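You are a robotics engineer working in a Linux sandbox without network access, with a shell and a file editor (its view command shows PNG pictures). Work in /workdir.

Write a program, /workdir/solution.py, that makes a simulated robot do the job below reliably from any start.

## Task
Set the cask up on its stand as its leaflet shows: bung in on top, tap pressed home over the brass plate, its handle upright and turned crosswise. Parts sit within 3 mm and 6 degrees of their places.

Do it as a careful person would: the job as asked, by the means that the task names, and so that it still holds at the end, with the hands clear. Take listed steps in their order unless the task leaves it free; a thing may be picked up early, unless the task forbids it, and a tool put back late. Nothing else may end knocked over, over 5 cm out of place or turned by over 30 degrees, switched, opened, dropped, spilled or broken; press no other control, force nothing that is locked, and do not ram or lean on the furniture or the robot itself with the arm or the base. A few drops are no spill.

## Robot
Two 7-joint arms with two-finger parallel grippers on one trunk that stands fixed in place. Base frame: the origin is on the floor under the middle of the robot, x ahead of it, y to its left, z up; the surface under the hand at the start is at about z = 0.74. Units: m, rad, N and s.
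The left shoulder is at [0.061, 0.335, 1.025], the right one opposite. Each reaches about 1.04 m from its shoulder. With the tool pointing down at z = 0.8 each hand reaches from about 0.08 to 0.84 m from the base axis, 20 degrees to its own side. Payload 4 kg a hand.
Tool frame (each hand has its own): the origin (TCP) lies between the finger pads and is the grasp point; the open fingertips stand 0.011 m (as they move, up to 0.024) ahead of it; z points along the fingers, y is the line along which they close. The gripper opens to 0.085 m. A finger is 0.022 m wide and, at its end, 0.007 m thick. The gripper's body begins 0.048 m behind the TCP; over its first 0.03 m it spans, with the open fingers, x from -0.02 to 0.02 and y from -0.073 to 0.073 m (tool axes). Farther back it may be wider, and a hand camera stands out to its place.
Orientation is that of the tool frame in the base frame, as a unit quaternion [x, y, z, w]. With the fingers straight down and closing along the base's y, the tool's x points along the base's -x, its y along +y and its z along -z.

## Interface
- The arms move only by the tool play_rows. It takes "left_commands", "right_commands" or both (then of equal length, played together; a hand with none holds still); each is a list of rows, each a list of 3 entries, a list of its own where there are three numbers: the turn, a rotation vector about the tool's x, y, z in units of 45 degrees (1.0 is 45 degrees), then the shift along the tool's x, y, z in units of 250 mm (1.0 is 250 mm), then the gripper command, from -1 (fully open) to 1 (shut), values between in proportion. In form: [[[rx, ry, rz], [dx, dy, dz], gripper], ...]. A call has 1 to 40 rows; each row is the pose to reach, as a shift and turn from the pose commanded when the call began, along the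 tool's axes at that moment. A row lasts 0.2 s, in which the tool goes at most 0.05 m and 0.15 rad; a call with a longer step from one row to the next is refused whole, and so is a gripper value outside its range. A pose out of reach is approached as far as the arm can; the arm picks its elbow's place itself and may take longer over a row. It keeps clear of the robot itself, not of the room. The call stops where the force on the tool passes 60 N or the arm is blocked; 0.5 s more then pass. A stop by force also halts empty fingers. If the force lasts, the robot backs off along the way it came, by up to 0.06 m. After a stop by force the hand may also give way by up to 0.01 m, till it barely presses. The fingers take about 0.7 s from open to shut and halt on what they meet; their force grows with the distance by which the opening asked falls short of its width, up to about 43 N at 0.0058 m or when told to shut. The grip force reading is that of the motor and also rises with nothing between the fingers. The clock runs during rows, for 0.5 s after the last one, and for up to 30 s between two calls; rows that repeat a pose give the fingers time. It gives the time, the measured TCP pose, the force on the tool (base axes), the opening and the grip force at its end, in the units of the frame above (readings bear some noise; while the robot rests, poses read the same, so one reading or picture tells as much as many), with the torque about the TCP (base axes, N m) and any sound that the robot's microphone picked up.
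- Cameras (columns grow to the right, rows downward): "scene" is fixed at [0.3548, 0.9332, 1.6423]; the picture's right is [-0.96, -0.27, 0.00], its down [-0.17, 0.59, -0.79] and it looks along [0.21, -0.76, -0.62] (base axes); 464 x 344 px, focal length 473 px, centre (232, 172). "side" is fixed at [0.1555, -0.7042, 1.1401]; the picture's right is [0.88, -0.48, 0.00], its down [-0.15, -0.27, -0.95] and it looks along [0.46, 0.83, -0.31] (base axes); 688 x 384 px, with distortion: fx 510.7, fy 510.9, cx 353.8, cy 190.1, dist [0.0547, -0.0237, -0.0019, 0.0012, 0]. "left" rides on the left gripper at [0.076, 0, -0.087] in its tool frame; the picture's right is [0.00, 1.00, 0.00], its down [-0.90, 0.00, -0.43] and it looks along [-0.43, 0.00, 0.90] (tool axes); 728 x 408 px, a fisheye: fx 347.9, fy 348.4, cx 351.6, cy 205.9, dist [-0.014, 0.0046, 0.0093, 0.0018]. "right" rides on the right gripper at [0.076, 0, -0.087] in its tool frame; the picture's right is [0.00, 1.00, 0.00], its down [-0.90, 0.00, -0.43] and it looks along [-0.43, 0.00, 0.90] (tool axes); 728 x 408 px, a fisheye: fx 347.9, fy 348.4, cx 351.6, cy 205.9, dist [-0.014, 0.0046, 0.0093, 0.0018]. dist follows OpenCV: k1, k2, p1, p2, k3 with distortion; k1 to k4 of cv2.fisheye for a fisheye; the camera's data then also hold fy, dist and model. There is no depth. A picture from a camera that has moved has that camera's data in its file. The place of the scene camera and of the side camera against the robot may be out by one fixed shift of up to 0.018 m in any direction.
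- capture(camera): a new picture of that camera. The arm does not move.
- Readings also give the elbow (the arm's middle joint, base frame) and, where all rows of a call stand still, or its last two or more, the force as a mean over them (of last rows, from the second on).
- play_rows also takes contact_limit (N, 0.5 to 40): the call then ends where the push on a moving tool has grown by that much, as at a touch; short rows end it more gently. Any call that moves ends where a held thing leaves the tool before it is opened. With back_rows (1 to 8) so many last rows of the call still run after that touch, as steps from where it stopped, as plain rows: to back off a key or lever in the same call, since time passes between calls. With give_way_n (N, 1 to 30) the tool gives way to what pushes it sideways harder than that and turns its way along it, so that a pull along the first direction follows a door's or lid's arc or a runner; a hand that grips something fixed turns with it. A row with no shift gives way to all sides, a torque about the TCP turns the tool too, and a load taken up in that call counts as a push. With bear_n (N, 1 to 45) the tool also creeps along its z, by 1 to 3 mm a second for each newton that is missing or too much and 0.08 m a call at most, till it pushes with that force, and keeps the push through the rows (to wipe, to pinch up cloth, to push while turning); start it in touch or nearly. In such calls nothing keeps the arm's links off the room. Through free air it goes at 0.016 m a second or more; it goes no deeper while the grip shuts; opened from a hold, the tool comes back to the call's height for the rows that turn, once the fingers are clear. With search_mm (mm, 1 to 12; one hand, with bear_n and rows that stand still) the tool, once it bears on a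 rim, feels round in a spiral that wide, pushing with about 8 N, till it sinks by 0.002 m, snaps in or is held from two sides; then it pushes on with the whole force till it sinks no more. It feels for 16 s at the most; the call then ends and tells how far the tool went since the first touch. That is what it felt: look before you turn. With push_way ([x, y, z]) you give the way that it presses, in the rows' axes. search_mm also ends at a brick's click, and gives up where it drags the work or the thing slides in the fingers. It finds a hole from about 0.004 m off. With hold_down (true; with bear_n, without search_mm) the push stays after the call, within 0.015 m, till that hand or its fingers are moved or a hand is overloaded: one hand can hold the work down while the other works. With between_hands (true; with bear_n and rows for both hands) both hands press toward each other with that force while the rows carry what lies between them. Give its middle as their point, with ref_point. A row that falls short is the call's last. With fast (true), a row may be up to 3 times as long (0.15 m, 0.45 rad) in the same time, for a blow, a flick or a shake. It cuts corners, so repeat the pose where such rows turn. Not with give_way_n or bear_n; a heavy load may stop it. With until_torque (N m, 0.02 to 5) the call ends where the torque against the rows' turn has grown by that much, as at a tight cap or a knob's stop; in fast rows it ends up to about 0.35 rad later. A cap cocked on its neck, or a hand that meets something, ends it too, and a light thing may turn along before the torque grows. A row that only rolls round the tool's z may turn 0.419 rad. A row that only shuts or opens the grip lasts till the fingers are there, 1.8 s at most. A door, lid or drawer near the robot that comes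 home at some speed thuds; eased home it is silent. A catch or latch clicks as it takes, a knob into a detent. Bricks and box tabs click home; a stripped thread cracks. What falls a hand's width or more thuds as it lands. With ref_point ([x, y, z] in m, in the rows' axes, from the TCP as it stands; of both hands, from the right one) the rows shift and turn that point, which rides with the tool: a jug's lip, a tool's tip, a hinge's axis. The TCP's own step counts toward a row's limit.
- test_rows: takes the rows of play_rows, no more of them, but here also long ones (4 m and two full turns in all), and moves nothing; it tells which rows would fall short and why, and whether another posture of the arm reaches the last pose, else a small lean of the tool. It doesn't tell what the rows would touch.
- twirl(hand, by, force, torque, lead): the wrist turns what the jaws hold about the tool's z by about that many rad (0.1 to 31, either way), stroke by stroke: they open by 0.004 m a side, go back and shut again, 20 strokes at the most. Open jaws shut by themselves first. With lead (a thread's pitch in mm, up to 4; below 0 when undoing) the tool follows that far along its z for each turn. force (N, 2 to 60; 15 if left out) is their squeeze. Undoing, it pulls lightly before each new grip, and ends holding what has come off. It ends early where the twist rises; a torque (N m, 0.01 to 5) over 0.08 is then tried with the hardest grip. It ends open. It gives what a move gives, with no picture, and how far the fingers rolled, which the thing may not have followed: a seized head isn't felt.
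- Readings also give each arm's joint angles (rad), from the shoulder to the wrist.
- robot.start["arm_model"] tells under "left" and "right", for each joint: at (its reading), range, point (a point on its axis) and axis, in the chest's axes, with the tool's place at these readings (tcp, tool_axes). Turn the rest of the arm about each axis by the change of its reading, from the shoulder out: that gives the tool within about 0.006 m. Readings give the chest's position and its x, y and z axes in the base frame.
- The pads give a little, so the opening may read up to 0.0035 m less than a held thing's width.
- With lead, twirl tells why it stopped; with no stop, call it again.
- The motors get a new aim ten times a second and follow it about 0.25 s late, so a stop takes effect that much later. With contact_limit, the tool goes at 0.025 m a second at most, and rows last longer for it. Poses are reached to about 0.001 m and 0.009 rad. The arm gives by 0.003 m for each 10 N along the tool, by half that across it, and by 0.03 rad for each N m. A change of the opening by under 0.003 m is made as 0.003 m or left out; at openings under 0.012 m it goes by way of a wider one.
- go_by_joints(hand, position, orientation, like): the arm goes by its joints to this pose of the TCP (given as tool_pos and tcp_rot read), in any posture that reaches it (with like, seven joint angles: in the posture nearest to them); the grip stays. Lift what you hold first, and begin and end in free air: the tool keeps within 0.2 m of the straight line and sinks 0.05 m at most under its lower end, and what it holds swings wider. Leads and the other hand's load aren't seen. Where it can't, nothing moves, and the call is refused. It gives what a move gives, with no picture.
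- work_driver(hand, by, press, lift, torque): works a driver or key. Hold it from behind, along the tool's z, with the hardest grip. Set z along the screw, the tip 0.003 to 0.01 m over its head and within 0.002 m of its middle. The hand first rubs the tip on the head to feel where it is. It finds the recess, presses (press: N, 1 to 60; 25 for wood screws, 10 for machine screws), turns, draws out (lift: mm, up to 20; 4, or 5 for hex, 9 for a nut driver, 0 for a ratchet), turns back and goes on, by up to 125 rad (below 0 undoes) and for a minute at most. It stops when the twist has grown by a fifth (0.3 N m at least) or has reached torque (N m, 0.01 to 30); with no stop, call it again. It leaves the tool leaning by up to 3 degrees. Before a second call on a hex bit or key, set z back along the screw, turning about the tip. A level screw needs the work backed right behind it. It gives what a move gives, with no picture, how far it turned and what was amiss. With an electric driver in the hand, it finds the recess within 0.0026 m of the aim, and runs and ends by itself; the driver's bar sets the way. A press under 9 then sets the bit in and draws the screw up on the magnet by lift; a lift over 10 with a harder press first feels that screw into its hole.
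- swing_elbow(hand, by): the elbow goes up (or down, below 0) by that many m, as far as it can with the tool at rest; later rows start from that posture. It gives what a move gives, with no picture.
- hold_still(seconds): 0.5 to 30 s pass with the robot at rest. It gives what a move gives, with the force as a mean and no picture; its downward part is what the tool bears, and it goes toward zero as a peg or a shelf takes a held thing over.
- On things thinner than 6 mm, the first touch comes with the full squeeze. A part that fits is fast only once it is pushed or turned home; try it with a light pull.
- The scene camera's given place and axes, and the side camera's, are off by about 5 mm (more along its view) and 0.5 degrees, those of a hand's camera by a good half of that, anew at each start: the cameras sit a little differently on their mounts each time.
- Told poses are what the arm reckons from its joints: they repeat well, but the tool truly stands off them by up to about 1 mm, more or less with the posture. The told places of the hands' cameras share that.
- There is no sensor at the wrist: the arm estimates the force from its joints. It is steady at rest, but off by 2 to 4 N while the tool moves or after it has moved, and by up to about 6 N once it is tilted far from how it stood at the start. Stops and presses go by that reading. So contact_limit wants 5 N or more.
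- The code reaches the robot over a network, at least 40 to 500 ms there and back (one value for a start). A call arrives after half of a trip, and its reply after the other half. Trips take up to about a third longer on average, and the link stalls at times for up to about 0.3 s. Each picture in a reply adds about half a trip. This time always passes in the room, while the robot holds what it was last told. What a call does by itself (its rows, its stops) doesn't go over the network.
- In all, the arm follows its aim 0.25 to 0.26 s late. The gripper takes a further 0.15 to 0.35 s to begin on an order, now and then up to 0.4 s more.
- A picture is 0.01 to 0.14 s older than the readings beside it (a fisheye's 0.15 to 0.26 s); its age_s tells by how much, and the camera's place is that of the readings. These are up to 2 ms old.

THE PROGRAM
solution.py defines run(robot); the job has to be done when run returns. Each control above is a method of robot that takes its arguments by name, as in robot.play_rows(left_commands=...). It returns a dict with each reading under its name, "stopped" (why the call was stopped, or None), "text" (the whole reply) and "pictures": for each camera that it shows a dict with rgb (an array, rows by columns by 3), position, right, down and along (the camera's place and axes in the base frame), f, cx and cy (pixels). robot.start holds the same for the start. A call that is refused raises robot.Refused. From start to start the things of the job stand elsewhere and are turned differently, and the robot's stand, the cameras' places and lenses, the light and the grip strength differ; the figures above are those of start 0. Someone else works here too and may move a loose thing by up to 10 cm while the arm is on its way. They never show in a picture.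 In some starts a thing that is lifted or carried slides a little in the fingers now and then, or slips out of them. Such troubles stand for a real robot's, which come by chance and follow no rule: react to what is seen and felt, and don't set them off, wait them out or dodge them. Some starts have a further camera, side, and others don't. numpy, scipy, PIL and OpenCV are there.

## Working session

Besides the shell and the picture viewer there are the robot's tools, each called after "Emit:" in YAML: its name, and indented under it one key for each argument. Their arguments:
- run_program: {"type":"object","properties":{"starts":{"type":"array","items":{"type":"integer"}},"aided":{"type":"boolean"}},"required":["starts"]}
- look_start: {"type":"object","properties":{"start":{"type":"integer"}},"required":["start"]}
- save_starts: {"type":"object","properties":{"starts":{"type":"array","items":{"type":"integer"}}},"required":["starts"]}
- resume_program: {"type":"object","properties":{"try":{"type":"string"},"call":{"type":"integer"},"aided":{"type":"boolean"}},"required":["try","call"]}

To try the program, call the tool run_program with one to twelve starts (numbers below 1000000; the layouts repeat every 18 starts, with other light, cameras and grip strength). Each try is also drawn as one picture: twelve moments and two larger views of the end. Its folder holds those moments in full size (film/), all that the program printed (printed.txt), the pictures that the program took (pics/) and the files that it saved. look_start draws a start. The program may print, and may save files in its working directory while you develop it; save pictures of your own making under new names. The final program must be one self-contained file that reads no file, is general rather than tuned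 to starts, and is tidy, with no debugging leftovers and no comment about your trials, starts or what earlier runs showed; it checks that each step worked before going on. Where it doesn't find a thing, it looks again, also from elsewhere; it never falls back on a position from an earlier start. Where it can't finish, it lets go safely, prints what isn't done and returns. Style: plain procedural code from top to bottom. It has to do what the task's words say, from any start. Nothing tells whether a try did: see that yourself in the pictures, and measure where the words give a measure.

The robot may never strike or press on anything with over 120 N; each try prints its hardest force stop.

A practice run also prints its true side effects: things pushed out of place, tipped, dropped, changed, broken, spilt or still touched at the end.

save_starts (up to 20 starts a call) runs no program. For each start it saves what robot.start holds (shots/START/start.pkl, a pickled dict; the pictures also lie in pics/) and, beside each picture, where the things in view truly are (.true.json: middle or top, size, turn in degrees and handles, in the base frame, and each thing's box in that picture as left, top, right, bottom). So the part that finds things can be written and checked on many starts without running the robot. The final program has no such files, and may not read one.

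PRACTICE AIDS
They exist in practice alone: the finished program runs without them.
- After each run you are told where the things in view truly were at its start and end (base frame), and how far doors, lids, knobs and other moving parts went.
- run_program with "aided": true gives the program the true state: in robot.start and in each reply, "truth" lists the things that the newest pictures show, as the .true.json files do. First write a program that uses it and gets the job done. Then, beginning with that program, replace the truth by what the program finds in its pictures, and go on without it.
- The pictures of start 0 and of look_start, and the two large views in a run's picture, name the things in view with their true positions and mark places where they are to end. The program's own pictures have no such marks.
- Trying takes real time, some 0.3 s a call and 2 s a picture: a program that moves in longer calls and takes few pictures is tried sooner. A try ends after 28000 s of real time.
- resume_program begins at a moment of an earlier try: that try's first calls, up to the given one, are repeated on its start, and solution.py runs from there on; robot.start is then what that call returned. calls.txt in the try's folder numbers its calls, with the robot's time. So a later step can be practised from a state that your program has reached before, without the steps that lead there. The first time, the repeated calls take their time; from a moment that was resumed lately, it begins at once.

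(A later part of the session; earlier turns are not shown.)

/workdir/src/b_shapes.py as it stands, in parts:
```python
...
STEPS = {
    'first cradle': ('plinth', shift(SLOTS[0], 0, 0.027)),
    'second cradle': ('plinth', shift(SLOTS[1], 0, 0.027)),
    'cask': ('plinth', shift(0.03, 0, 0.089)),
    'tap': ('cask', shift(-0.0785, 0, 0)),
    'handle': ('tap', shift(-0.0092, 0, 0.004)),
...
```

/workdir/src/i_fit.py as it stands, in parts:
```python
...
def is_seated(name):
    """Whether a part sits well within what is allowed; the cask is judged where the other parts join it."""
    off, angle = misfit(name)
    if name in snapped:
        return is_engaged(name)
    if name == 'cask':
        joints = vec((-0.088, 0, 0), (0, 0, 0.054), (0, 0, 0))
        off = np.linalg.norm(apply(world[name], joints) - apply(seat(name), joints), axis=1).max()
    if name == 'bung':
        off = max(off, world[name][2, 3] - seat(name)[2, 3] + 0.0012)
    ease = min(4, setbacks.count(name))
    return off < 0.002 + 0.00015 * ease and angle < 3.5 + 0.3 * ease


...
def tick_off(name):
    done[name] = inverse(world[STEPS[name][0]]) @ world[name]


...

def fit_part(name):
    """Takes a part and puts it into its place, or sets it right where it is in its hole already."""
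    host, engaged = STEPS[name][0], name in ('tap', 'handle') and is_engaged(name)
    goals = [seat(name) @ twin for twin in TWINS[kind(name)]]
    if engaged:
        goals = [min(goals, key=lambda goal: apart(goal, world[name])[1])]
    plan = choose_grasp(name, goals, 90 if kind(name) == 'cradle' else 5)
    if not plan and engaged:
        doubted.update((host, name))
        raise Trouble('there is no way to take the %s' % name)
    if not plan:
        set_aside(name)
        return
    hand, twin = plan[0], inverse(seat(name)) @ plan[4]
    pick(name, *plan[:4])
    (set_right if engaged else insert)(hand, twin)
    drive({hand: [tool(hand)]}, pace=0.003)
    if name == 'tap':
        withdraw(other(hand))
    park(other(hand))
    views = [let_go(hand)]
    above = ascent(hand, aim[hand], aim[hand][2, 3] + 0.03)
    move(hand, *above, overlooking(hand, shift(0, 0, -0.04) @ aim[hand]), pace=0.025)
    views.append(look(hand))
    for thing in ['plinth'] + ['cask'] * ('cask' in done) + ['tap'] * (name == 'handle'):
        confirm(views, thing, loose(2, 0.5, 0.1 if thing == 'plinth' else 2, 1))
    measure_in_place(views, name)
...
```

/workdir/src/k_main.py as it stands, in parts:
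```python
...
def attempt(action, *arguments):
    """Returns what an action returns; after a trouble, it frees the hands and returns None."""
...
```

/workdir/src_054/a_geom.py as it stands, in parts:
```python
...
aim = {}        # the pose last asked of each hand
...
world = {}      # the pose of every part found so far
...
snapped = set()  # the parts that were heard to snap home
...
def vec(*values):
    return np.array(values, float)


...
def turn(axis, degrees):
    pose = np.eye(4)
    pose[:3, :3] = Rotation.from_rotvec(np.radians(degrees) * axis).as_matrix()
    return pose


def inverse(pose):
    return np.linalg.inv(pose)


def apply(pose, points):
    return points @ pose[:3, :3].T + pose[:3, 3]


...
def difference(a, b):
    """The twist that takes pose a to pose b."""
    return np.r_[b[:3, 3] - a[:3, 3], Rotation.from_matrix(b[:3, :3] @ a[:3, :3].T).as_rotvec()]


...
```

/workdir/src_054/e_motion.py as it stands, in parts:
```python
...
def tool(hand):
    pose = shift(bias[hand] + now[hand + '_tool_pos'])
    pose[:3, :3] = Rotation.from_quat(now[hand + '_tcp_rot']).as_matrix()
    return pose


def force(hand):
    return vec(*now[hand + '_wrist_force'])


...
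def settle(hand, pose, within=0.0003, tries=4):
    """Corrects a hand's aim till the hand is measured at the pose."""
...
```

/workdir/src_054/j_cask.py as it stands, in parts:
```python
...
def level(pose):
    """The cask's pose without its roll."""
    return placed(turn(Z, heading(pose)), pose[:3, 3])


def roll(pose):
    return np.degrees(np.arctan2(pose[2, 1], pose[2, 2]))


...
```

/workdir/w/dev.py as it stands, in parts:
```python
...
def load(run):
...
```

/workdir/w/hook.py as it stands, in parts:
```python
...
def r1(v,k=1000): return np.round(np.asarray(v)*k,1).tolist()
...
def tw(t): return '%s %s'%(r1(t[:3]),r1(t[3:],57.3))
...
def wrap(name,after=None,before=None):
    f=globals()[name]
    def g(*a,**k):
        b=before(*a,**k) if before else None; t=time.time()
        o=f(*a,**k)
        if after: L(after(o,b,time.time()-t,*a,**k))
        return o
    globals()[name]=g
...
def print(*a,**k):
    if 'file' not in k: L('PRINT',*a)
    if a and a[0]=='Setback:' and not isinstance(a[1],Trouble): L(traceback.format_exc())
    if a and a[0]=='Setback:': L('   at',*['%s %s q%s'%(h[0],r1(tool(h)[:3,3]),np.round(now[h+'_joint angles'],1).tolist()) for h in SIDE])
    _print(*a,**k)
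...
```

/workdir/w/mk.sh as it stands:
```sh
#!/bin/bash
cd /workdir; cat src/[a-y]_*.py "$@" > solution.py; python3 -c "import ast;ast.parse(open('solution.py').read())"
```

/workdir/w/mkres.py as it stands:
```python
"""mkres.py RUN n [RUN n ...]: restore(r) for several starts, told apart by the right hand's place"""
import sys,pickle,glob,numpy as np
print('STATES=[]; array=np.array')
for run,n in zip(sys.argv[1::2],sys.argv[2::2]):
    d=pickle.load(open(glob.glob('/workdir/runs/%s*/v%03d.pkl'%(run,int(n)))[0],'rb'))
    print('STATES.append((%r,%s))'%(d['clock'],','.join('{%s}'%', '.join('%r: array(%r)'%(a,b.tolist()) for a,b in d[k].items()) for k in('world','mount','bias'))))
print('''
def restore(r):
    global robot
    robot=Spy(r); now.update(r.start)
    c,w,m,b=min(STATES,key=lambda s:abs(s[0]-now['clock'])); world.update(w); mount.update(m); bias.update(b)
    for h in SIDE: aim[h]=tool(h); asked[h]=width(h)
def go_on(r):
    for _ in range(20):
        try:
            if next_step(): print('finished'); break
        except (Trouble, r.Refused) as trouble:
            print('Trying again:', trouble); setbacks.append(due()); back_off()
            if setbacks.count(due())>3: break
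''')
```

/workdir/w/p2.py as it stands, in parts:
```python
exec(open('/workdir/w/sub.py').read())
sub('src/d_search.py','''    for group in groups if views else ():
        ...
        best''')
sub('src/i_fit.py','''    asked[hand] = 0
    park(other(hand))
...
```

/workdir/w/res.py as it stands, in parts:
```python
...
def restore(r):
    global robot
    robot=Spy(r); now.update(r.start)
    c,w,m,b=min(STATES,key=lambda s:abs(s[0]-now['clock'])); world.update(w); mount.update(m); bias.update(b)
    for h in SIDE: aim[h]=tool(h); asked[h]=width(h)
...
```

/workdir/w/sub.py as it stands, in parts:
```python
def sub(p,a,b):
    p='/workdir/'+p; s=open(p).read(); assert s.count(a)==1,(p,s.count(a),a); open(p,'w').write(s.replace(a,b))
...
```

View /workdir/start0/pics/000_side.png

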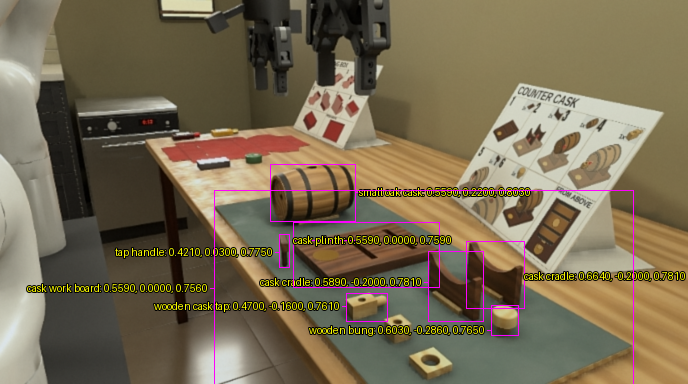

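```bash
cd /workdir; cat > w/t36.py <<'EOF'
import glob,pickle,re,sys,numpy as np
for run in sorted(glob.glob('/workdir/runs/05[146]_*')):
    ev=[]
    for l in open(run+'/log.txt'):
        m=re.match(r'(\d+) (SEATED tap|SEATED handle|SEATED bung|PRESS|BUNG|plan bung|plan handle|plan tap|PRINT Setback: the cask does)',l)
        if m: ev.append((int(m[1]),m[2]))
    V=[]
    for f in sorted(glob.glob(run+'/v*.pkl')):
        d=pickle.load(open(f,'rb')); c=d['world'].get('cask')
        if c is not None and c[2,3]>0.84: V.append((d['clock'],np.degrees(np.arctan2(c[2,1],c[2,2])),d['truth']))
    def at(t):
        x=[v for v in V if v[0]>t+1.2]; return x[0][1] if x else np.nan
    out=[];last=None
    for t,e in ev:
        k={'SEATED tap':'T','SEATED handle':'H','SEATED bung':'B','plan bung':'pb','plan handle':'ph','plan tap':'pt'}.get(e)
        if e.startswith('PRINT'): out.append('|')
        if k and t!=last: out.append('%s%.1f'%(k,at(t))); last=t
    tr=[]
    for t,_,T in V:
        T={x['name'].split()[-1]:x for x in T or []}
        if 'bung' in T and 'cask' in T and 0.9<T['bung']['centre'][2]<0.913:
            r='%.1f'%(-np.degrees((T['bung']['centre'][1]-T['cask']['centre'][1])/(T['bung']['centre'][2]-T['cask']['centre'][2])))+('o' if T['bung']['centre'][2]>0.904 else '')+'t%d'%T['bung']['tilt']
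            if not tr or tr[-1]!=r: tr.append(r)
    print(run[-11:],' '.join(out),' TRUE',' '.join(tr))
EOF
python3 w/t36.py
```

```text
051_start28 pt-0.6 T-0.6 T-1.3 ph-1.3 H-1.5 pb-1.5 pb-1.5 pb-1.5 pb-1.5 pb-1.5 pb-1.5 B-1.8 Tnan  TRUE -1.1t2 -2.1t2
051_start36 pt-0.1 T-0.1 T-0.9 ph-0.9 H-1.1 pb-1.1 B-0.9 Tnan  TRUE -0.9ot1 -2.2t2
051_start37 pt-0.0 T-0.0 T-0.4 ph-0.4 H-0.4 pb-0.4 B-0.2 Tnan  TRUE -0.0ot1 -1.1t1
051_start38 pt-1.5 T-1.5 T-1.9 | ph0.2 H0.3 pb0.3 B0.3 Tnan  TRUE -0.0ot0 -0.0t0
051_start39 pt0.5 T0.5 T-0.7 ph-0.7 ph-0.7 ph-0.7 H-0.7 pb-0.7 pb-0.7 B-1.0 T-1.5 ph-1.5 H-1.5 Tnan  TRUE -2.0ot1 -1.1t1 -2.2t1
051_start40 | pt-0.6 T-0.6 T-1.5 ph-1.5 H-1.8 pb-1.8 B-1.7 Tnan  TRUE -1.1t2 -2.1t2
051_start41 | pt0.9 T0.9 T0.1 ph0.1 H0.5 pb0.5 B0.3 Tnan  TRUE 1.1t0
051_start42 pt-0.6 T-0.6 T-0.5 ph-0.5 ph-0.5 H-0.7 pb-0.7 B-0.4 Tnan  TRUE -0.0t0
051_start43 pt-0.8 T-0.9 T-2.0 | | ph-1.5 H-1.4 pb-1.4 B-1.3 T-2.1 | Tnan  TRUE -1.9ot1 -3.2t1 -2.1ot1 -0.0ot1 -2.1ot0 -1.1ot0 -0.0ot1 -1.1t1
051_start44 | pt1.0 T1.0 T0.3 ph0.3 H0.3 pb0.3 B0.4 Tnan  TRUE -0.0ot0 -0.0t0
051_start45 pt-1.0 pt-1.0 pt-1.0 T-1.8 T-1.1 ph-1.1 H-1.0 pb-1.0 B-0.9 Tnan  TRUE -1.0ot1 -1.1t1
051_start46 pt-0.8 T-1.0 T-2.5 ph-2.5 H-2.8 pb-2.8 pb-2.8 pb-2.8 pb-3.3 pb-3.4 pb-3.5 pb-3.7 B-3.4 T-3.6 | Tnan  TRUE -4.3t4 -3.2t3 -4.2ot3 -1.1ot0 -0.0t1
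054_start46 pt1.1 T1.1 T0.1 ph0.1 H0.0 pb0.0 pb0.0 pb0.0 pb0.0 B-0.4 Tnan  TRUE 1.1t0
054_start47 | pt0.7 T0.7 T-0.5 ph-0.5 H-0.3 pb-0.3 pb-0.3 pb-0.3 pb-0.3 B-0.4 Tnan  TRUE -1.9ot2 -1.1t1
054_start48 | pt1.6 T1.6 T-0.9 ph-0.9 H-0.7 pb-0.7 B-0.7 Tnan  TRUE -0.9ot1 -0.0t0
054_start49 pt-1.4 T-1.4 T-3.0 | ph0.8 H1.0 pb1.0 B0.6 Tnan  TRUE -0.0t1 1.1t0
054_start51 pt0.7 T0.7 T0.1 ph0.1 H0.3 pb0.3 B0.1 Tnan  TRUE -1.1t0
054_start52 | pt1.3 T1.3 T-1.3 ph-1.3 H-1.5 pb-1.5 B-1.5 T-2.0 | Tnan  TRUE -2.1t2 -2.1ot2 1.1ot1 -0.0ot0 1.1t1
054_start53 pt0.4 T0.4 T0.6 ph0.6 H0.8 pb0.8 pb0.8 pb0.8 pb0.7 Bnan  TRUE 
054_start54 | | pt-0.4 T-0.4 pt-0.7 T-0.7 T-1.5 | ph0.7 ph0.7 ph0.7 ph0.7 H1.3 pb1.3 B1.4 T1.7 | Tnan  TRUE 0.9ot2 2.1t1 1.1ot2 -0.0ot0 1.1t1
054_start62 | pt-0.2 T-0.2 T-0.9 ph-0.9 H-0.5 pb-0.5 B-0.7 Tnan  TRUE -1.1t1 -1.1t0
054_start63 | | pt1.2 T1.2 T0.5 ph0.5 H0.7 pb0.7 B0.5 T-0.8 | Tnan  TRUE -1.0ot0 -1.1t0 -1.1ot0 -0.0ot1 -1.1ot1 -1.1t0
056_start55 | pt-1.0 pt-1.0 T-1.0 T-1.6 ph-1.6 H-1.5 pb-1.5 B-1.8 T-2.8 | Tnan  TRUE -2.9ot2 -3.2t3 -3.2ot3 -1.1ot0 -0.0ot0 -1.1ot0 -0.0t0
056_start56 pt0.5 T0.5 T-1.0 ph-1.0 H-0.8 pb-0.8 B-0.9 Tnan  TRUE -1.1t1 -1.1t0
056_start57 pt1.0 pt1.0 T-0.0 T-0.5 ph-0.5 H-0.1 pb-0.1 B-0.2 Tnan  TRUE -0.0t0
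056_start58 pt-0.7 T-0.8 T-2.7 | | ph-1.6 H-2.6 ph-2.6 H-2.7 pb-2.7 pb-2.7 B-2.9 T-3.7 | Tnan  TRUE -3.8ot3 -4.3t4 -4.2ot4 -0.0ot0 -0.0t0
056_start59 pt0.6 T0.6 T0.8 ph0.8 H0.9 pb0.9 B0.8 Tnan  TRUE 2.1t1 1.1t1
056_start60 pt-0.0 T-0.0 T-0.3 ph-0.3 H-0.5 pb-0.5 B-0.1 Tnan  TRUE -0.0t0 -1.1t1
056_start61 | pt-0.9 T-0.9 T-2.3 ph-2.3 H-2.3 pb-2.3 B-2.4 T-4.0 | Tnan  TRUE -3.6ot3 -4.2t1 -4.2ot1 1.0ot4 -0.0ot4 -0.0t4
056_start64 | pt1.1 T1.1 T1.0 ph1.0 H0.9 pb0.9 B1.0 Tnan  TRUE -0.0ot1 -0.0t1
056_start65 | | pt-0.9 T-0.9 T-1.5 ph-1.5 H-1.6 pb-1.6 B-1.5 Tnan  TRUE -1.1t2 -2.1t2
056_start66 | pt1.0 T1.0 T0.9 ph0.9 H0.9 pb0.9 B1.1 Tnan  TRUE -0.0ot1 1.1t1
056_start67 pt-0.5 T-0.5 T-0.6 ph-0.6 H-0.3 pb-0.3 B-0.4 Tnan  TRUE -1.1t0 -0.0t0
056_start68 | pt1.6 T1.6 T0.6 ph0.6 H0.6 pb0.6 B0.8 Tnan  TRUE 0.9ot0 2.2t1
```

```bash
cd /workdir; cat > w/p3.py <<'EOF'
exec(open('/workdir/w/sub.py').read())
sub('src/i_fit.py','''def fit_part(name):''','''def roll_upright(hand):
    """Rolls the cask in its cradles by the held bung, which sticks in its hole, till that is on top."""
    upright = level(world['cask'])
    _, aside, up = apply(inverse(upright), world['bung'][:3, 3])
    change = upright @ turn(X, np.degrees(np.arctan2(aside, up))) @ inverse(upright)
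    settle(hand, change @ tool(hand), 0.0004)
    world['cask'] = upright


def fit_part(name):''')
sub('src/i_fit.py','''    (set_right if engaged else insert)(hand, twin)
''','''    (set_right if engaged else insert)(hand, twin)
    if name == 'bung':
        roll_upright(hand)
''')
EOF
python3 w/p3.py; for r in 056_start61 056_start58 056_start55; do grep -n "plan bung" runs/$r/log.txt | tail -1 | cut -c1-60; t=$(grep "plan bung" runs/$r/log.txt | tail -1 | cut -d' ' -f1); awk -v t=$t '$2>t-3 && $2<t+2' runs/$r/calls.txt | tr '\n' ';'; grep -A3 "plan bung" runs/$r/log.txt | grep "refit bung" | tail -1 | cut -c1-40; done
```

```text
207:557 plan bung 1s right open 48 hold [-0.0, 0.0, 27.2] pi
405 556.8 s play_rows;406 557.7 s test_rows;407 557.9 s test_rows;566   refit bung v[70, 71] True 0.95 d [
271:664 plan bung 2s right open 48 hold [-0.0, 0.0, 27.2] pi
510 663.2 s play_rows;511 664.3 s hold_still;512 664.5 s capture;676   refit bung v[93, 94] True 0.88 d [
221:562 plan bung 3s right open 48 hold [-3.1, -1.8, 26.9] p
429 561.5 s play_rows;430 563.3 s test_rows;431 563.5 s test_rows;572   refit bung v[74, 75] True 1.00 d [
```

```bash
cd /workdir; python3 w/mkres.py 056_start61 70 056_start58 93 056_start55 74 > w/res.py; cat >> w/res.py <<'EOF'
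def run(r):
    restore(r)
    for n in STEPS:
        if n!='bung': tick_off(n)
    snapped.add('tap')
    for _ in range(25):
        if attempt(next_step) or len(setbacks)>3: break
    print(len(done),setbacks)
EOF
cat >> w/hook.py <<'EOF'
wrap('roll_upright',lambda o,b,t,hand:'ROLL from %.1f moved %s lag %s F %s -> %s'%(b[2],tw(difference(b[0],tool(hand))),r1(aim[hand][:3,3]-tool(hand)[:3,3]),r1(b[1],1),r1(force(hand),1)),lambda hand:(tool(hand),force(hand),roll(world['cask'])))
EOF
w/mk.sh w/hook.py w/res.py
```

```text
(no output)
```

Emit:
resume_program:
  try: "056_start61"
  call: 405
  aided: true

```text
start 61: the program ran to its end; ended at 662 s after 76 calls; force stops 0; side effects: none; picture: runs/057_start61/film.png
truly, at the start (base frame, m): cask cradle middle [0.539, -0.15, 0.781], turned -90.0 degrees; cask cradle middle [0.614, -0.15, 0.781], turned -90.0 degrees; small oak cask middle [0.509, 0.27, 0.803], turned -90.0 degrees; tap handle middle [0.554, -0.23, 0.775], turned 157.0 degrees; wooden bung middle [0.345, -0.153, 0.765], turned 37.0 degrees; wooden cask tap middle [0.42, -0.11, 0.761], turned -90.0 degrees; cask plinth middle [0.509, 0.05, 0.759], turned -90.0 degrees; cask work board middle [0.509, 0.05, 0.756], turned -90.0 degrees; cask leaflet middle [0.842, -0.033, 0.873], turned -81.0 degrees
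truly, at the end (base frame, m): cask cradle middle [0.498, 0.05, 0.786], turned -90.0 degrees; cask cradle middle [0.579, 0.05, 0.786], turned -90.0 degrees; small oak cask middle [0.538, 0.05, 0.848], turned -90.0 degrees; tap handle middle [0.451, 0.05, 0.852], turned -91.0 degrees; wooden bung middle [0.537, 0.049, 0.901], turned 82.0 degrees; wooden cask tap middle [0.46, 0.05, 0.848], turned -90.0 degrees; cask plinth middle [0.509, 0.051, 0.759], turned -90.0 degrees; cask work board middle [0.509, 0.05, 0.756], turned -90.0 degrees; cask leaflet middle [0.842, -0.033, 0.873], turned -81.0 degrees
6 []
```

Emit:
resume_program:
  try: "056_start58"
  call: 512
  aided: true

```text
start 58: the program ran to its end; ended at 775 s after 79 calls; force stops 0; side effects: none; picture: runs/058_start58/film.png
truly, at the start (base frame, m): cask cradle middle [0.589, -0.2, 0.781], turned -90.0 degrees; cask cradle middle [0.664, -0.2, 0.781], turned -90.0 degrees; small oak cask middle [0.559, 0.22, 0.803], turned -90.0 degrees; tap handle middle [0.732, -0.173, 0.765], turned -171.0 degrees; wooden bung middle [0.519, -0.279, 0.765], turned -152.0 degrees; wooden cask tap middle [0.47, -0.16, 0.761], turned -90.0 degrees; cask plinth middle [0.559, 0.0, 0.759], turned -90.0 degrees; cask work board middle [0.559, 0.0, 0.756], turned -90.0 degrees; cask leaflet middle [0.932, 0.056, 0.873], turned -102.0 degrees
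truly, at the end (base frame, m): cask cradle middle [0.549, 0.0, 0.786], turned -90.0 degrees; cask cradle middle [0.629, 0.0, 0.786], turned -90.0 degrees; small oak cask middle [0.588, 0.0, 0.848], turned -90.0 degrees; tap handle middle [0.501, 0.001, 0.852], turned -90.0 degrees; wooden bung middle [0.589, 0.0, 0.902], turned -97.0 degrees; wooden cask tap middle [0.51, 0.0, 0.848], turned -90.0 degrees; cask plinth middle [0.559, 0.001, 0.759], turned -90.0 degrees; cask work board middle [0.559, 0.0, 0.756], turned -90.0 degrees; chocolate carton middle [0.484, 0.745, 0.75], turned -90.0 degrees; cask leaflet middle [0.932, 0.056, 0.873], turned -102.0 degrees
6 []
```

```bash
cd /workdir; for r in $(ls -d runs/* | tail -2); do echo $r; grep -h "ROLL\|SEATED bung\|MISFIT\|PRINT\|BUNG\|advance" $r/log.txt | cut -c1-190; done
```

```text
runs/057_start61
598   advance right gone 8.6 of 20.0 lag [1.4, 0.1, -3.5] F [-1.3, 0.7, 5.5] moved [0.6, 0.5, -8.6]
602 ROLL from -2.5 moved [0.1, -6.3, -0.8] [3.3, 0.3, -0.1] lag [1.7, -0.2, 0.6] F [-1.3, 0.7, 5.5] -> [-1.0, 3.7, 0.0]
615 SEATED bung B [509, 51] y-90 | cask[28, -1, 848] y-90 t90 tap[-50, -1, 848] y-90 t90 hand[-59, -1, 852] y-91 t1 bung[28, -1, 910] y81 t1
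641 BUNG pressed, max F 33.1
662 SEATED bung B [509, 51] y-90 | cask[29, -1, 848] y-90 t90 tap[-49, -1, 848] y-90 t90 hand[-58, -1, 852] y-91 t2 bung[28, -2, 901] y82 t0
662 MISFIT tap 0.2 mm 0.7 deg [-0.0, 0.1, -0.2]
662 MISFIT handle 0.6 mm 1.6 deg [0.4, -0.4, 0.0]
662 MISFIT bung 0.2 mm 1.0 deg [-0.2, 0.0, 0.0]
662 MISFIT cask 0.8 mm 1.2 deg [-0.5, -0.6, -0.1]
662 PRINT 6 []
runs/058_start58
709   advance right gone 11.7 of 20.0 lag [0.3, -1.1, -5.0] F [-1.7, 0.7, 7.6] moved [-0.4, -0.4, -11.7]
713 ROLL from -2.9 moved [0.1, -5.1, -0.7] [3.2, -0.1, 0.1] lag [1.2, -3.6, -2.3] F [-1.7, 0.7, 7.6] -> [-1.3, 4.6, 3.9]
728 SEATED bung B [559, 1] y-90 | cask[29, -1, 848] y-90 t90 tap[-49, -1, 848] y-90 t90 hand[-58, 0, 852] y-90 t1 bung[29, 0, 906] y-97 t1
754 BUNG pressed, max F 34.4
775 SEATED bung B [559, 1] y-90 | cask[29, -1, 848] y-90 t90 tap[-49, -1, 848] y-90 t90 hand[-58, 0, 852] y-90 t1 bung[30, -1, 902] y-97 t1
775 MISFIT tap 0.4 mm 0.1 deg [-0.0, -0.1, -0.4]
775 MISFIT handle 0.3 mm 0.3 deg [0.3, 0.0, 0.0]
775 MISFIT bung 0.5 mm 0.2 deg [0.5, -0.0, 0.0]
775 MISFIT cask 0.6 mm 0.2 deg [-0.4, -0.5, 0.1]
775 PRINT 6 []
```

```bash
cd /workdir; cat > w/p4.py <<'EOF'
exec(open('/workdir/w/sub.py').read())
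sub('src/i_fit.py','''    """Rolls the cask in its cradles by the held bung, which sticks in its hole, till that is on top."""
    upright = level(world['cask'])
    _, aside, up = apply(inverse(upright), world['bung'][:3, 3])
    change = upright @ turn(X, np.degrees(np.arctan2(aside, up))) @ inverse(upright)
''','''    """Rolls the cask in its cradles by the held bung, which sticks in its hole, till that is on top.

    The cradles' play takes the bung the last of the way.
    """
    upright = level(world['cask'])
    _, aside, up = apply(inverse(upright), world['bung'][:3, 3])
    change = upright @ turn(X, 0.8 * np.degrees(np.arctan2(aside, up))) @ inverse(upright)
''')
sub('src/i_fit.py','''        joints = vec((-0.088, 0, 0), (0, 0, 0.054), (0, 0, 0))
''','''        joints = vec((-0.088, 0, 0), (0, 0, 0), (0, 0, 0.054 if 'bung' in done else 0.03))
''')
EOF
python3 w/p4.py; grep -n "def roll_upright" -A14 src/i_fit.py; w/mk.sh w/hook.py
```

```text
226:def roll_upright(hand):
227-    """Rolls the cask in its cradles by the held bung, which sticks in its hole, till that is on top.
228-
229-    The cradles' play takes the bung the last of the way.
230-    """
231-    upright = level(world['cask'])
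232-    _, aside, up = apply(inverse(upright), world['bung'][:3, 3])
233-    change = upright @ turn(X, 0.8 * np.degrees(np.arctan2(aside, up))) @ inverse(upright)
234-    settle(hand, change @ tool(hand), 0.0004)
235-    world['cask'] = upright
236-
237-
238-def fit_part(name):
239-    """Takes a part and puts it into its place, or sets it right where it is in its hole already."""
240-    host, engaged = STEPS[name][0], name in ('tap', 'handle') and is_engaged(name)
```

Emit:
run_program:
  starts: [69,70,71,72,73,74,75,76,77,78,79,80]
  aided: true

```text
start 69: the program ran to its end; ended at 614 s after 440 calls; force stops 0; side effects: none; picture: runs/059_start69/film.png
truly, at the start (base frame, m): cask cradle middle [0.539, -0.15, 0.781], turned -90.0 degrees; cask cradle middle [0.614, -0.15, 0.781], turned -90.0 degrees; small oak cask middle [0.509, 0.27, 0.803], turned -90.0 degrees; tap handle middle [0.431, 0.149, 0.775], turned 13.0 degrees; wooden bung middle [0.364, -0.293, 0.765], turned 118.0 degrees; wooden cask tap middle [0.42, -0.11, 0.761], turned -90.0 degrees; cask plinth middle [0.509, 0.05, 0.759], turned -90.0 degrees; cask work board middle [0.509, 0.05, 0.756], turned -90.0 degrees; cask leaflet middle [0.856, -0.012, 0.873], turned -88.0 degrees
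truly, at the end (base frame, m): cask cradle middle [0.499, 0.051, 0.786], turned -90.0 degrees; cask cradle middle [0.579, 0.052, 0.786], turned -90.0 degrees; small oak cask middle [0.54, 0.051, 0.848], turned -90.0 degrees; tap handle middle [0.453, 0.051, 0.852], turned 90.0 degrees; wooden bung middle [0.54, 0.051, 0.902], turned 162.0 degrees; wooden cask tap middle [0.462, 0.051, 0.848], turned -90.0 degrees
Setback: the tap is not where it was
The cask is set up.
614 s robot, 630 s real, done 6 setbacks ['tap']

start 70: the program ran to its end; ended at 974 s after 576 calls; force stops 0; side effects: none; picture: runs/059_start70/film.png
truly, at the start (base frame, m): cask cradle middle [0.539, -0.2, 0.781], turned -90.0 degrees; cask cradle middle [0.614, -0.2, 0.781], turned -90.0 degrees; small oak cask middle [0.509, 0.22, 0.803], turned -90.0 degrees; tap handle middle [0.401, -0.093, 0.775], turned -176.0 degrees; wooden bung middle [0.36, 0.019, 0.765], turned -85.0 degrees; wooden cask tap middle [0.42, -0.16, 0.761], turned -90.0 degrees; cask plinth middle [0.509, 0.0, 0.759], turned -90.0 degrees; cask work board middle [0.509, 0.0, 0.756], turned -90.0 degrees; cask leaflet middle [0.843, -0.055, 0.873], turned -94.0 degrees
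truly, at the end (base frame, m): cask cradle middle [0.499, 0.001, 0.786], turned -90.0 degrees; cask cradle middle [0.579, 0.001, 0.786], turned -90.0 degrees; small oak cask middle [0.538, 0.001, 0.848], turned -90.0 degrees; tap handle middle [0.451, 0.001, 0.852], turned -89.0 degrees; wooden bung middle [0.538, 0.002, 0.902], turned -93.0 degrees; wooden cask tap middle [0.46, 0.001, 0.848], turned -90.0 degrees; chocolate carton middle [0.434, 0.745, 0.75], turned -90.0 degrees
Setback: the handle does not sit right
Setback: the right arm was stopped: stopped in row 4 (right hand): the held thing left the tool; the commanded pose is now the measured one
Setback: the bung is not where it was
Setback: the cask does not sit right
The cask is set up.
973 s robot, 905 s real, done 6 setbacks ['handle', 'bung', 'bung', 'cask']

start 71: the program ran to its end; ended at 764 s after 430 calls; force stops 0; side effects: none; picture: runs/059_start71/film.png
truly, at the start (base frame, m): cask cradle middle [0.589, -0.05, 0.781], turned -90.0 degrees; cask cradle middle [0.664, -0.05, 0.781], turned -90.0 degrees; small oak cask middle [0.559, 0.37, 0.803], turned -90.0 degrees; tap handle middle [0.494, -0.227, 0.775], turned 125.0 degrees; wooden bung middle [0.545, -0.129, 0.765], turned 125.0 degrees; wooden cask tap middle [0.47, -0.01, 0.761], turned -90.0 degrees; cask plinth middle [0.559, 0.15, 0.759], turned -90.0 degrees; cask work board middle [0.559, 0.15, 0.756], turned -90.0 degrees
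truly, at the end (base frame, m): cask cradle middle [0.548, 0.152, 0.786], turned -90.0 degrees; cask cradle middle [0.628, 0.151, 0.786], turned -90.0 degrees; small oak cask middle [0.586, 0.152, 0.848], turned -90.0 degrees; tap handle middle [0.499, 0.152, 0.852], turned -89.0 degrees; wooden bung middle [0.585, 0.151, 0.902], turned -56.0 degrees; wooden cask tap middle [0.508, 0.152, 0.848], turned -90.0 degrees; cask plinth middle [0.558, 0.151, 0.759], turned -90.0 degrees; cask work board middle [0.559, 0.15, 0.756], turned -90.0 degrees
The cask is set up.
764 s robot, 744 s real, done 6 setbacks []

start 72: the program ran to its end; ended at 655 s after 423 calls; force stops 0; side effects: none; picture: runs/059_start72/film.png
truly, at the start (base frame, m): cask cradle middle [0.589, -0.2, 0.781], turned -90.0 degrees; cask cradle middle [0.664, -0.2, 0.781], turned -90.0 degrees; small oak cask middle [0.559, 0.22, 0.803], turned -90.0 degrees; tap handle middle [0.421, 0.03, 0.775], turned -105.0 degrees; wooden bung middle [0.603, -0.286, 0.765], turned 48.0 degrees; wooden cask tap middle [0.47, -0.16, 0.761], turned -90.0 degrees; cask plinth middle [0.559, 0.0, 0.759], turned -90.0 degrees; cask work board middle [0.559, 0.0, 0.756], turned -90.0 degrees
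truly, at the end (base frame, m): cask cradle middle [0.549, 0.0, 0.786], turned -90.0 degrees; cask cradle middle [0.629, 0.0, 0.786], turned -90.0 degrees; small oak cask middle [0.59, 0.0, 0.848], turned -90.0 degrees; tap handle middle [0.503, 0.0, 0.852], turned -87.0 degrees; wooden bung middle [0.59, 0.001, 0.902], turned 92.0 degrees; wooden cask tap middle [0.512, 0.0, 0.848], turned -90.0 degrees; chocolate carton middle [0.484, 0.745, 0.75], turned -90.0 degrees
The cask is set up.
655 s robot, 657 s real, done 6 setbacks []

start 73: the program ran to its end; ended at 550 s after 308 calls; force stops 0; side effects: none; picture: runs/059_start73/film.png
truly, at the start (base frame, m): cask cradle middle [0.489, -0.2, 0.781], turned -90.0 degrees; cask cradle middle [0.564, -0.2, 0.781], turned -90.0 degrees; small oak cask middle [0.459, 0.22, 0.803], turned -90.0 degrees; tap handle middle [0.478, -0.32, 0.775], turned -168.0 degrees; wooden bung middle [0.472, -0.116, 0.765], turned -151.0 degrees; wooden cask tap middle [0.37, -0.16, 0.761], turned -90.0 degrees; cask plinth middle [0.459, 0.0, 0.759], turned -90.0 degrees; cask work board middle [0.459, 0.0, 0.756], turned -90.0 degrees; cask leaflet middle [0.775, 0.044, 0.873], turned -82.0 degrees
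truly, at the end (base frame, m): cask cradle middle [0.439, -0.183, 0.756], turned -90.0 degrees; cask cradle middle [0.53, 0.001, 0.786], turned -90.0 degrees; small oak cask middle [0.459, 0.22, 0.803], turned -90.0 degrees; tap handle middle [0.478, -0.32, 0.775], turned -168.0 degrees; wooden bung middle [0.531, -0.269, 0.766], turned -179.0 degrees; wooden cask tap middle [0.337, -0.102, 0.761], turned -94.0 degrees; cask plinth middle [0.459, 0.001, 0.759], turned -90.0 degrees
Setback: the right arm was stopped: stopped in row 5 (right hand): the held thing left the tool; the commanded pose is now the measured one
Setback: the tap is not where it was
Setback: the bung is not where it was
Setback: there is no way to take the second cradle
Setback: there is no way to take the second cradle
Setback: there is no way to take the second cradle
Setback: there is no way to take the second cradle
Setback: there is no way to take the second cradle
Setback: there is no way to take the second cradle
Setback: there is no way to take the second cradle
Setback: there is no way to take the second cradle
Not done: second cradle, cask, tap, handle, bung, last check
550 s robot, 559 s real, done 1 setbacks ['second cradle', 'second cradle', 'second cradle', 'second cradle', 'second cradle', 'second cradle', 'second cradle', 'second cradle', 'second cradle', 'second cradle', 'second cradle', 'second cradle', 'second cradle', 'second cradle']

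start 74: the program ran to its end; ended at 674 s after 514 calls; force stops 0; side effects: none; picture: runs/059_start74/film.png
truly, at the start (base frame, m): cask cradle middle [0.489, -0.15, 0.781], turned -90.0 degrees; cask cradle middle [0.564, -0.15, 0.781], turned -90.0 degrees; small oak cask middle [0.459, 0.27, 0.803], turned -90.0 degrees; tap handle middle [0.397, -0.345, 0.765], turned 135.0 degrees; wooden bung middle [0.446, -0.26, 0.765], turned 144.0 degrees; wooden cask tap middle [0.37, -0.11, 0.761], turned -90.0 degrees; cask plinth middle [0.459, 0.05, 0.759], turned -90.0 degrees; cask work board middle [0.459, 0.05, 0.756], turned -90.0 degrees; cask leaflet middle [0.748, 0.17, 0.873], turned -91.0 degrees
truly, at the end (base frame, m): cask cradle middle [0.448, 0.05, 0.786], turned -90.0 degrees; cask cradle middle [0.528, 0.051, 0.786], turned -90.0 degrees; small oak cask middle [0.488, 0.05, 0.848], turned -90.0 degrees; tap handle middle [0.402, 0.05, 0.852], turned -89.0 degrees; wooden bung middle [0.488, 0.051, 0.902], turned -171.0 degrees; wooden cask tap middle [0.41, 0.05, 0.848], turned -90.0 degrees
Setback: the right arm was stopped: stopped in row 4 (right hand): the held thing left the tool; the commanded pose is now the measured one
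The cask is set up.
674 s robot, 700 s real, done 6 setbacks ['second cradle']

start 75: the program ran to its end; ended at 820 s after 496 calls; force stops 0; side effects: none; picture: runs/059_start75/film.png
truly, at the start (base frame, m): cask cradle middle [0.539, -0.15, 0.781], turned -90.0 degrees; cask cradle middle [0.614, -0.15, 0.781], turned -90.0 degrees; small oak cask middle [0.509, 0.27, 0.803], turned -90.0 degrees; tap handle middle [0.543, -0.302, 0.775], turned -5.0 degrees; wooden bung middle [0.596, -0.27, 0.765], turned 85.0 degrees; wooden cask tap middle [0.42, -0.11, 0.761], turned -90.0 degrees; cask plinth middle [0.509, 0.05, 0.759], turned -90.0 degrees; cask work board middle [0.509, 0.05, 0.756], turned -90.0 degrees
truly, at the end (base frame, m): cask cradle middle [0.499, 0.051, 0.786], turned -90.0 degrees; cask cradle middle [0.579, 0.051, 0.786], turned -90.0 degrees; small oak cask middle [0.539, 0.051, 0.848], turned -90.0 degrees; tap handle middle [0.451, 0.051, 0.852], turned 90.0 degrees; wooden bung middle [0.539, 0.05, 0.902], turned 130.0 degrees; wooden cask tap middle [0.461, 0.051, 0.848], turned -90.0 degrees
Setback: the cask does not sit right
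The cask is set up.
820 s robot, 775 s real, done 6 setbacks ['cask']

start 76: the program ran to its end; ended at 731 s after 540 calls; force stops 0; side effects: none; picture: runs/059_start76/film.png
truly, at the start (base frame, m): cask cradle middle [0.589, -0.2, 0.781], turned -90.0 degrees; cask cradle middle [0.664, -0.2, 0.781], turned -90.0 degrees; small oak cask middle [0.559, 0.22, 0.803], turned -90.0 degrees; tap handle middle [0.732, -0.173, 0.765], turned -171.0 degrees; wooden bung middle [0.519, -0.279, 0.765], turned -152.0 degrees; wooden cask tap middle [0.47, -0.16, 0.761], turned -90.0 degrees; cask plinth middle [0.559, 0.0, 0.759], turned -90.0 degrees; cask work board middle [0.559, 0.0, 0.756], turned -90.0 degrees; cask leaflet middle [0.932, 0.056, 0.873], turned -102.0 degrees
truly, at the end (base frame, m): cask cradle middle [0.549, 0.002, 0.786], turned -90.0 degrees; cask cradle middle [0.629, 0.002, 0.786], turned -90.0 degrees; small oak cask middle [0.589, 0.002, 0.848], turned -90.0 degrees; tap handle middle [0.503, 0.002, 0.852], turned -90.0 degrees; wooden bung middle [0.59, 0.003, 0.902], turned -107.0 degrees; wooden cask tap middle [0.511, 0.002, 0.848], turned -90.0 degrees
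Setback: the right arm was stopped: stopped in row 4 (right hand): the held thing left the tool; the commanded pose is now the measured one
Setback: the right arm was stopped: stopped in row 4 (right hand): the held thing left the tool; the commanded pose is now the measured one
Setback: the cask does not sit right
The cask is set up.
730 s robot, 710 s real, done 6 setbacks ['first cradle', 'second cradle', 'cask']

start 77: the program ran to its end; ended at 722 s after 437 calls; force stops 0; side effects: none; picture: runs/059_start77/film.png
truly, at the start (base frame, m): cask cradle middle [0.489, -0.15, 0.781], turned -90.0 degrees; cask cradle middle [0.564, -0.15, 0.781], turned -90.0 degrees; small oak cask middle [0.459, 0.27, 0.803], turned -90.0 degrees; tap handle middle [0.607, -0.23, 0.756], turned -87.0 degrees; wooden bung middle [0.341, -0.278, 0.765], turned -14.0 degrees; wooden cask tap middle [0.37, -0.11, 0.761], turned -90.0 degrees; cask plinth middle [0.459, 0.05, 0.759], turned -90.0 degrees; cask work board middle [0.459, 0.05, 0.756], turned -90.0 degrees; cask leaflet middle [0.828, 0.113, 0.873], turned -85.0 degrees
truly, at the end (base frame, m): cask cradle middle [0.449, 0.051, 0.786], turned -90.0 degrees; cask cradle middle [0.529, 0.051, 0.786], turned -90.0 degrees; small oak cask middle [0.489, 0.051, 0.848], turned -90.0 degrees; tap handle middle [0.402, 0.051, 0.852], turned 89.0 degrees; wooden bung middle [0.489, 0.05, 0.902], turned 45.0 degrees; wooden cask tap middle [0.411, 0.051, 0.848], turned -90.0 degrees
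Setback: the tap is not where it was
The cask is set up.
722 s robot, 717 s real, done 6 setbacks ['tap']

start 78: the program ran to its end; ended at 711 s after 426 calls; force stops 0; side effects: none; picture: runs/059_start78/film.png
truly, at the start (base frame, m): cask cradle middle [0.589, -0.2, 0.781], turned -90.0 degrees; cask cradle middle [0.664, -0.2, 0.781], turned -90.0 degrees; small oak cask middle [0.559, 0.22, 0.803], turned -90.0 degrees; tap handle middle [0.453, -0.258, 0.775], turned -153.0 degrees; wooden bung middle [0.417, -0.205, 0.765], turned -74.0 degrees; wooden cask tap middle [0.47, -0.16, 0.761], turned -90.0 degrees; cask plinth middle [0.559, 0.0, 0.759], turned -90.0 degrees; cask work board middle [0.559, 0.0, 0.756], turned -90.0 degrees
truly, at the end (base frame, m): cask cradle middle [0.548, 0.001, 0.786], turned -90.0 degrees; cask cradle middle [0.628, 0.001, 0.786], turned -90.0 degrees; small oak cask middle [0.587, 0.001, 0.848], turned -90.0 degrees; tap handle middle [0.5, 0.001, 0.852], turned -91.0 degrees; wooden bung middle [0.588, 0.002, 0.902], turned -28.0 degrees; wooden cask tap middle [0.509, 0.001, 0.848], turned -90.0 degrees
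The cask is set up.
711 s robot, 696 s real, done 6 setbacks []

start 79: the program ran to its end; ended at 664 s after 473 calls; force stops 0; side effects: none; picture: runs/059_start79/film.png
truly, at the start (base frame, m): cask cradle middle [0.539, -0.15, 0.781], turned -90.0 degrees; cask cradle middle [0.614, -0.15, 0.781], turned -90.0 degrees; small oak cask middle [0.509, 0.27, 0.803], turned -90.0 degrees; tap handle middle [0.554, -0.23, 0.775], turned 157.0 degrees; wooden bung middle [0.345, -0.153, 0.765], turned 37.0 degrees; wooden cask tap middle [0.42, -0.11, 0.761], turned -90.0 degrees; cask plinth middle [0.509, 0.05, 0.759], turned -90.0 degrees; cask work board middle [0.509, 0.05, 0.756], turned -90.0 degrees
truly, at the end (base frame, m): cask cradle middle [0.499, 0.051, 0.786], turned -90.0 degrees; cask cradle middle [0.579, 0.051, 0.786], turned -90.0 degrees; small oak cask middle [0.539, 0.051, 0.848], turned -90.0 degrees; tap handle middle [0.452, 0.051, 0.852], turned -91.0 degrees; wooden bung middle [0.539, 0.051, 0.902], turned 85.0 degrees; wooden cask tap middle [0.461, 0.051, 0.848], turned -90.0 degrees
Setback: the right arm was stopped: stopped in row 4 (right hand): the held thing left the tool; the commanded pose is now the measured one
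Setback: the right arm was stopped: stopped in row 4 (right hand): the held thing left the tool; the commanded pose is now the measured one
The cask is set up.
664 s robot, 672 s real, done 6 setbacks ['first cradle', 'first cradle']

start 80: the program ran to its end; ended at 695 s after 506 calls; force stops 0; side effects: none; picture: runs/059_start80/film.png
truly, at the start (base frame, m): cask cradle middle [0.489, -0.1, 0.781], turned -90.0 degrees; cask cradle middle [0.564, -0.1, 0.781], turned -90.0 degrees; small oak cask middle [0.459, 0.32, 0.803], turned -90.0 degrees; tap handle middle [0.594, 0.061, 0.775], turned 58.0 degrees; wooden bung middle [0.558, -0.203, 0.765], turned 123.0 degrees; wooden cask tap middle [0.37, -0.06, 0.761], turned -90.0 degrees; cask plinth middle [0.459, 0.1, 0.759], turned -90.0 degrees; cask work board middle [0.459, 0.1, 0.756], turned -90.0 degrees; cask leaflet middle [0.831, 0.17, 0.873], turned -104.0 degrees
truly, at the end (base frame, m): cask cradle middle [0.449, 0.101, 0.786], turned -90.0 degrees; cask cradle middle [0.529, 0.1, 0.786], turned -90.0 degrees; small oak cask middle [0.489, 0.101, 0.848], turned -90.0 degrees; tap handle middle [0.402, 0.101, 0.852], turned -90.0 degrees; wooden bung middle [0.489, 0.1, 0.902], turned -147.0 degrees; wooden cask tap middle [0.411, 0.101, 0.848], turned -90.0 degrees; cask plinth middle [0.458, 0.101, 0.759], turned -90.0 degrees
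Setback: the right arm was stopped: stopped in row 7 (right hand): the held thing left the tool; the commanded pose is now the measured one
Setback: the right arm was stopped: stopped in row 4 (right hand): the held thing left the tool; the commanded pose is now the measured one
Setback: the tap is not where it was
The cask is set up.
695 s robot, 698 s real, done 6 setbacks ['first cradle', 'second cradle', 'tap']
```

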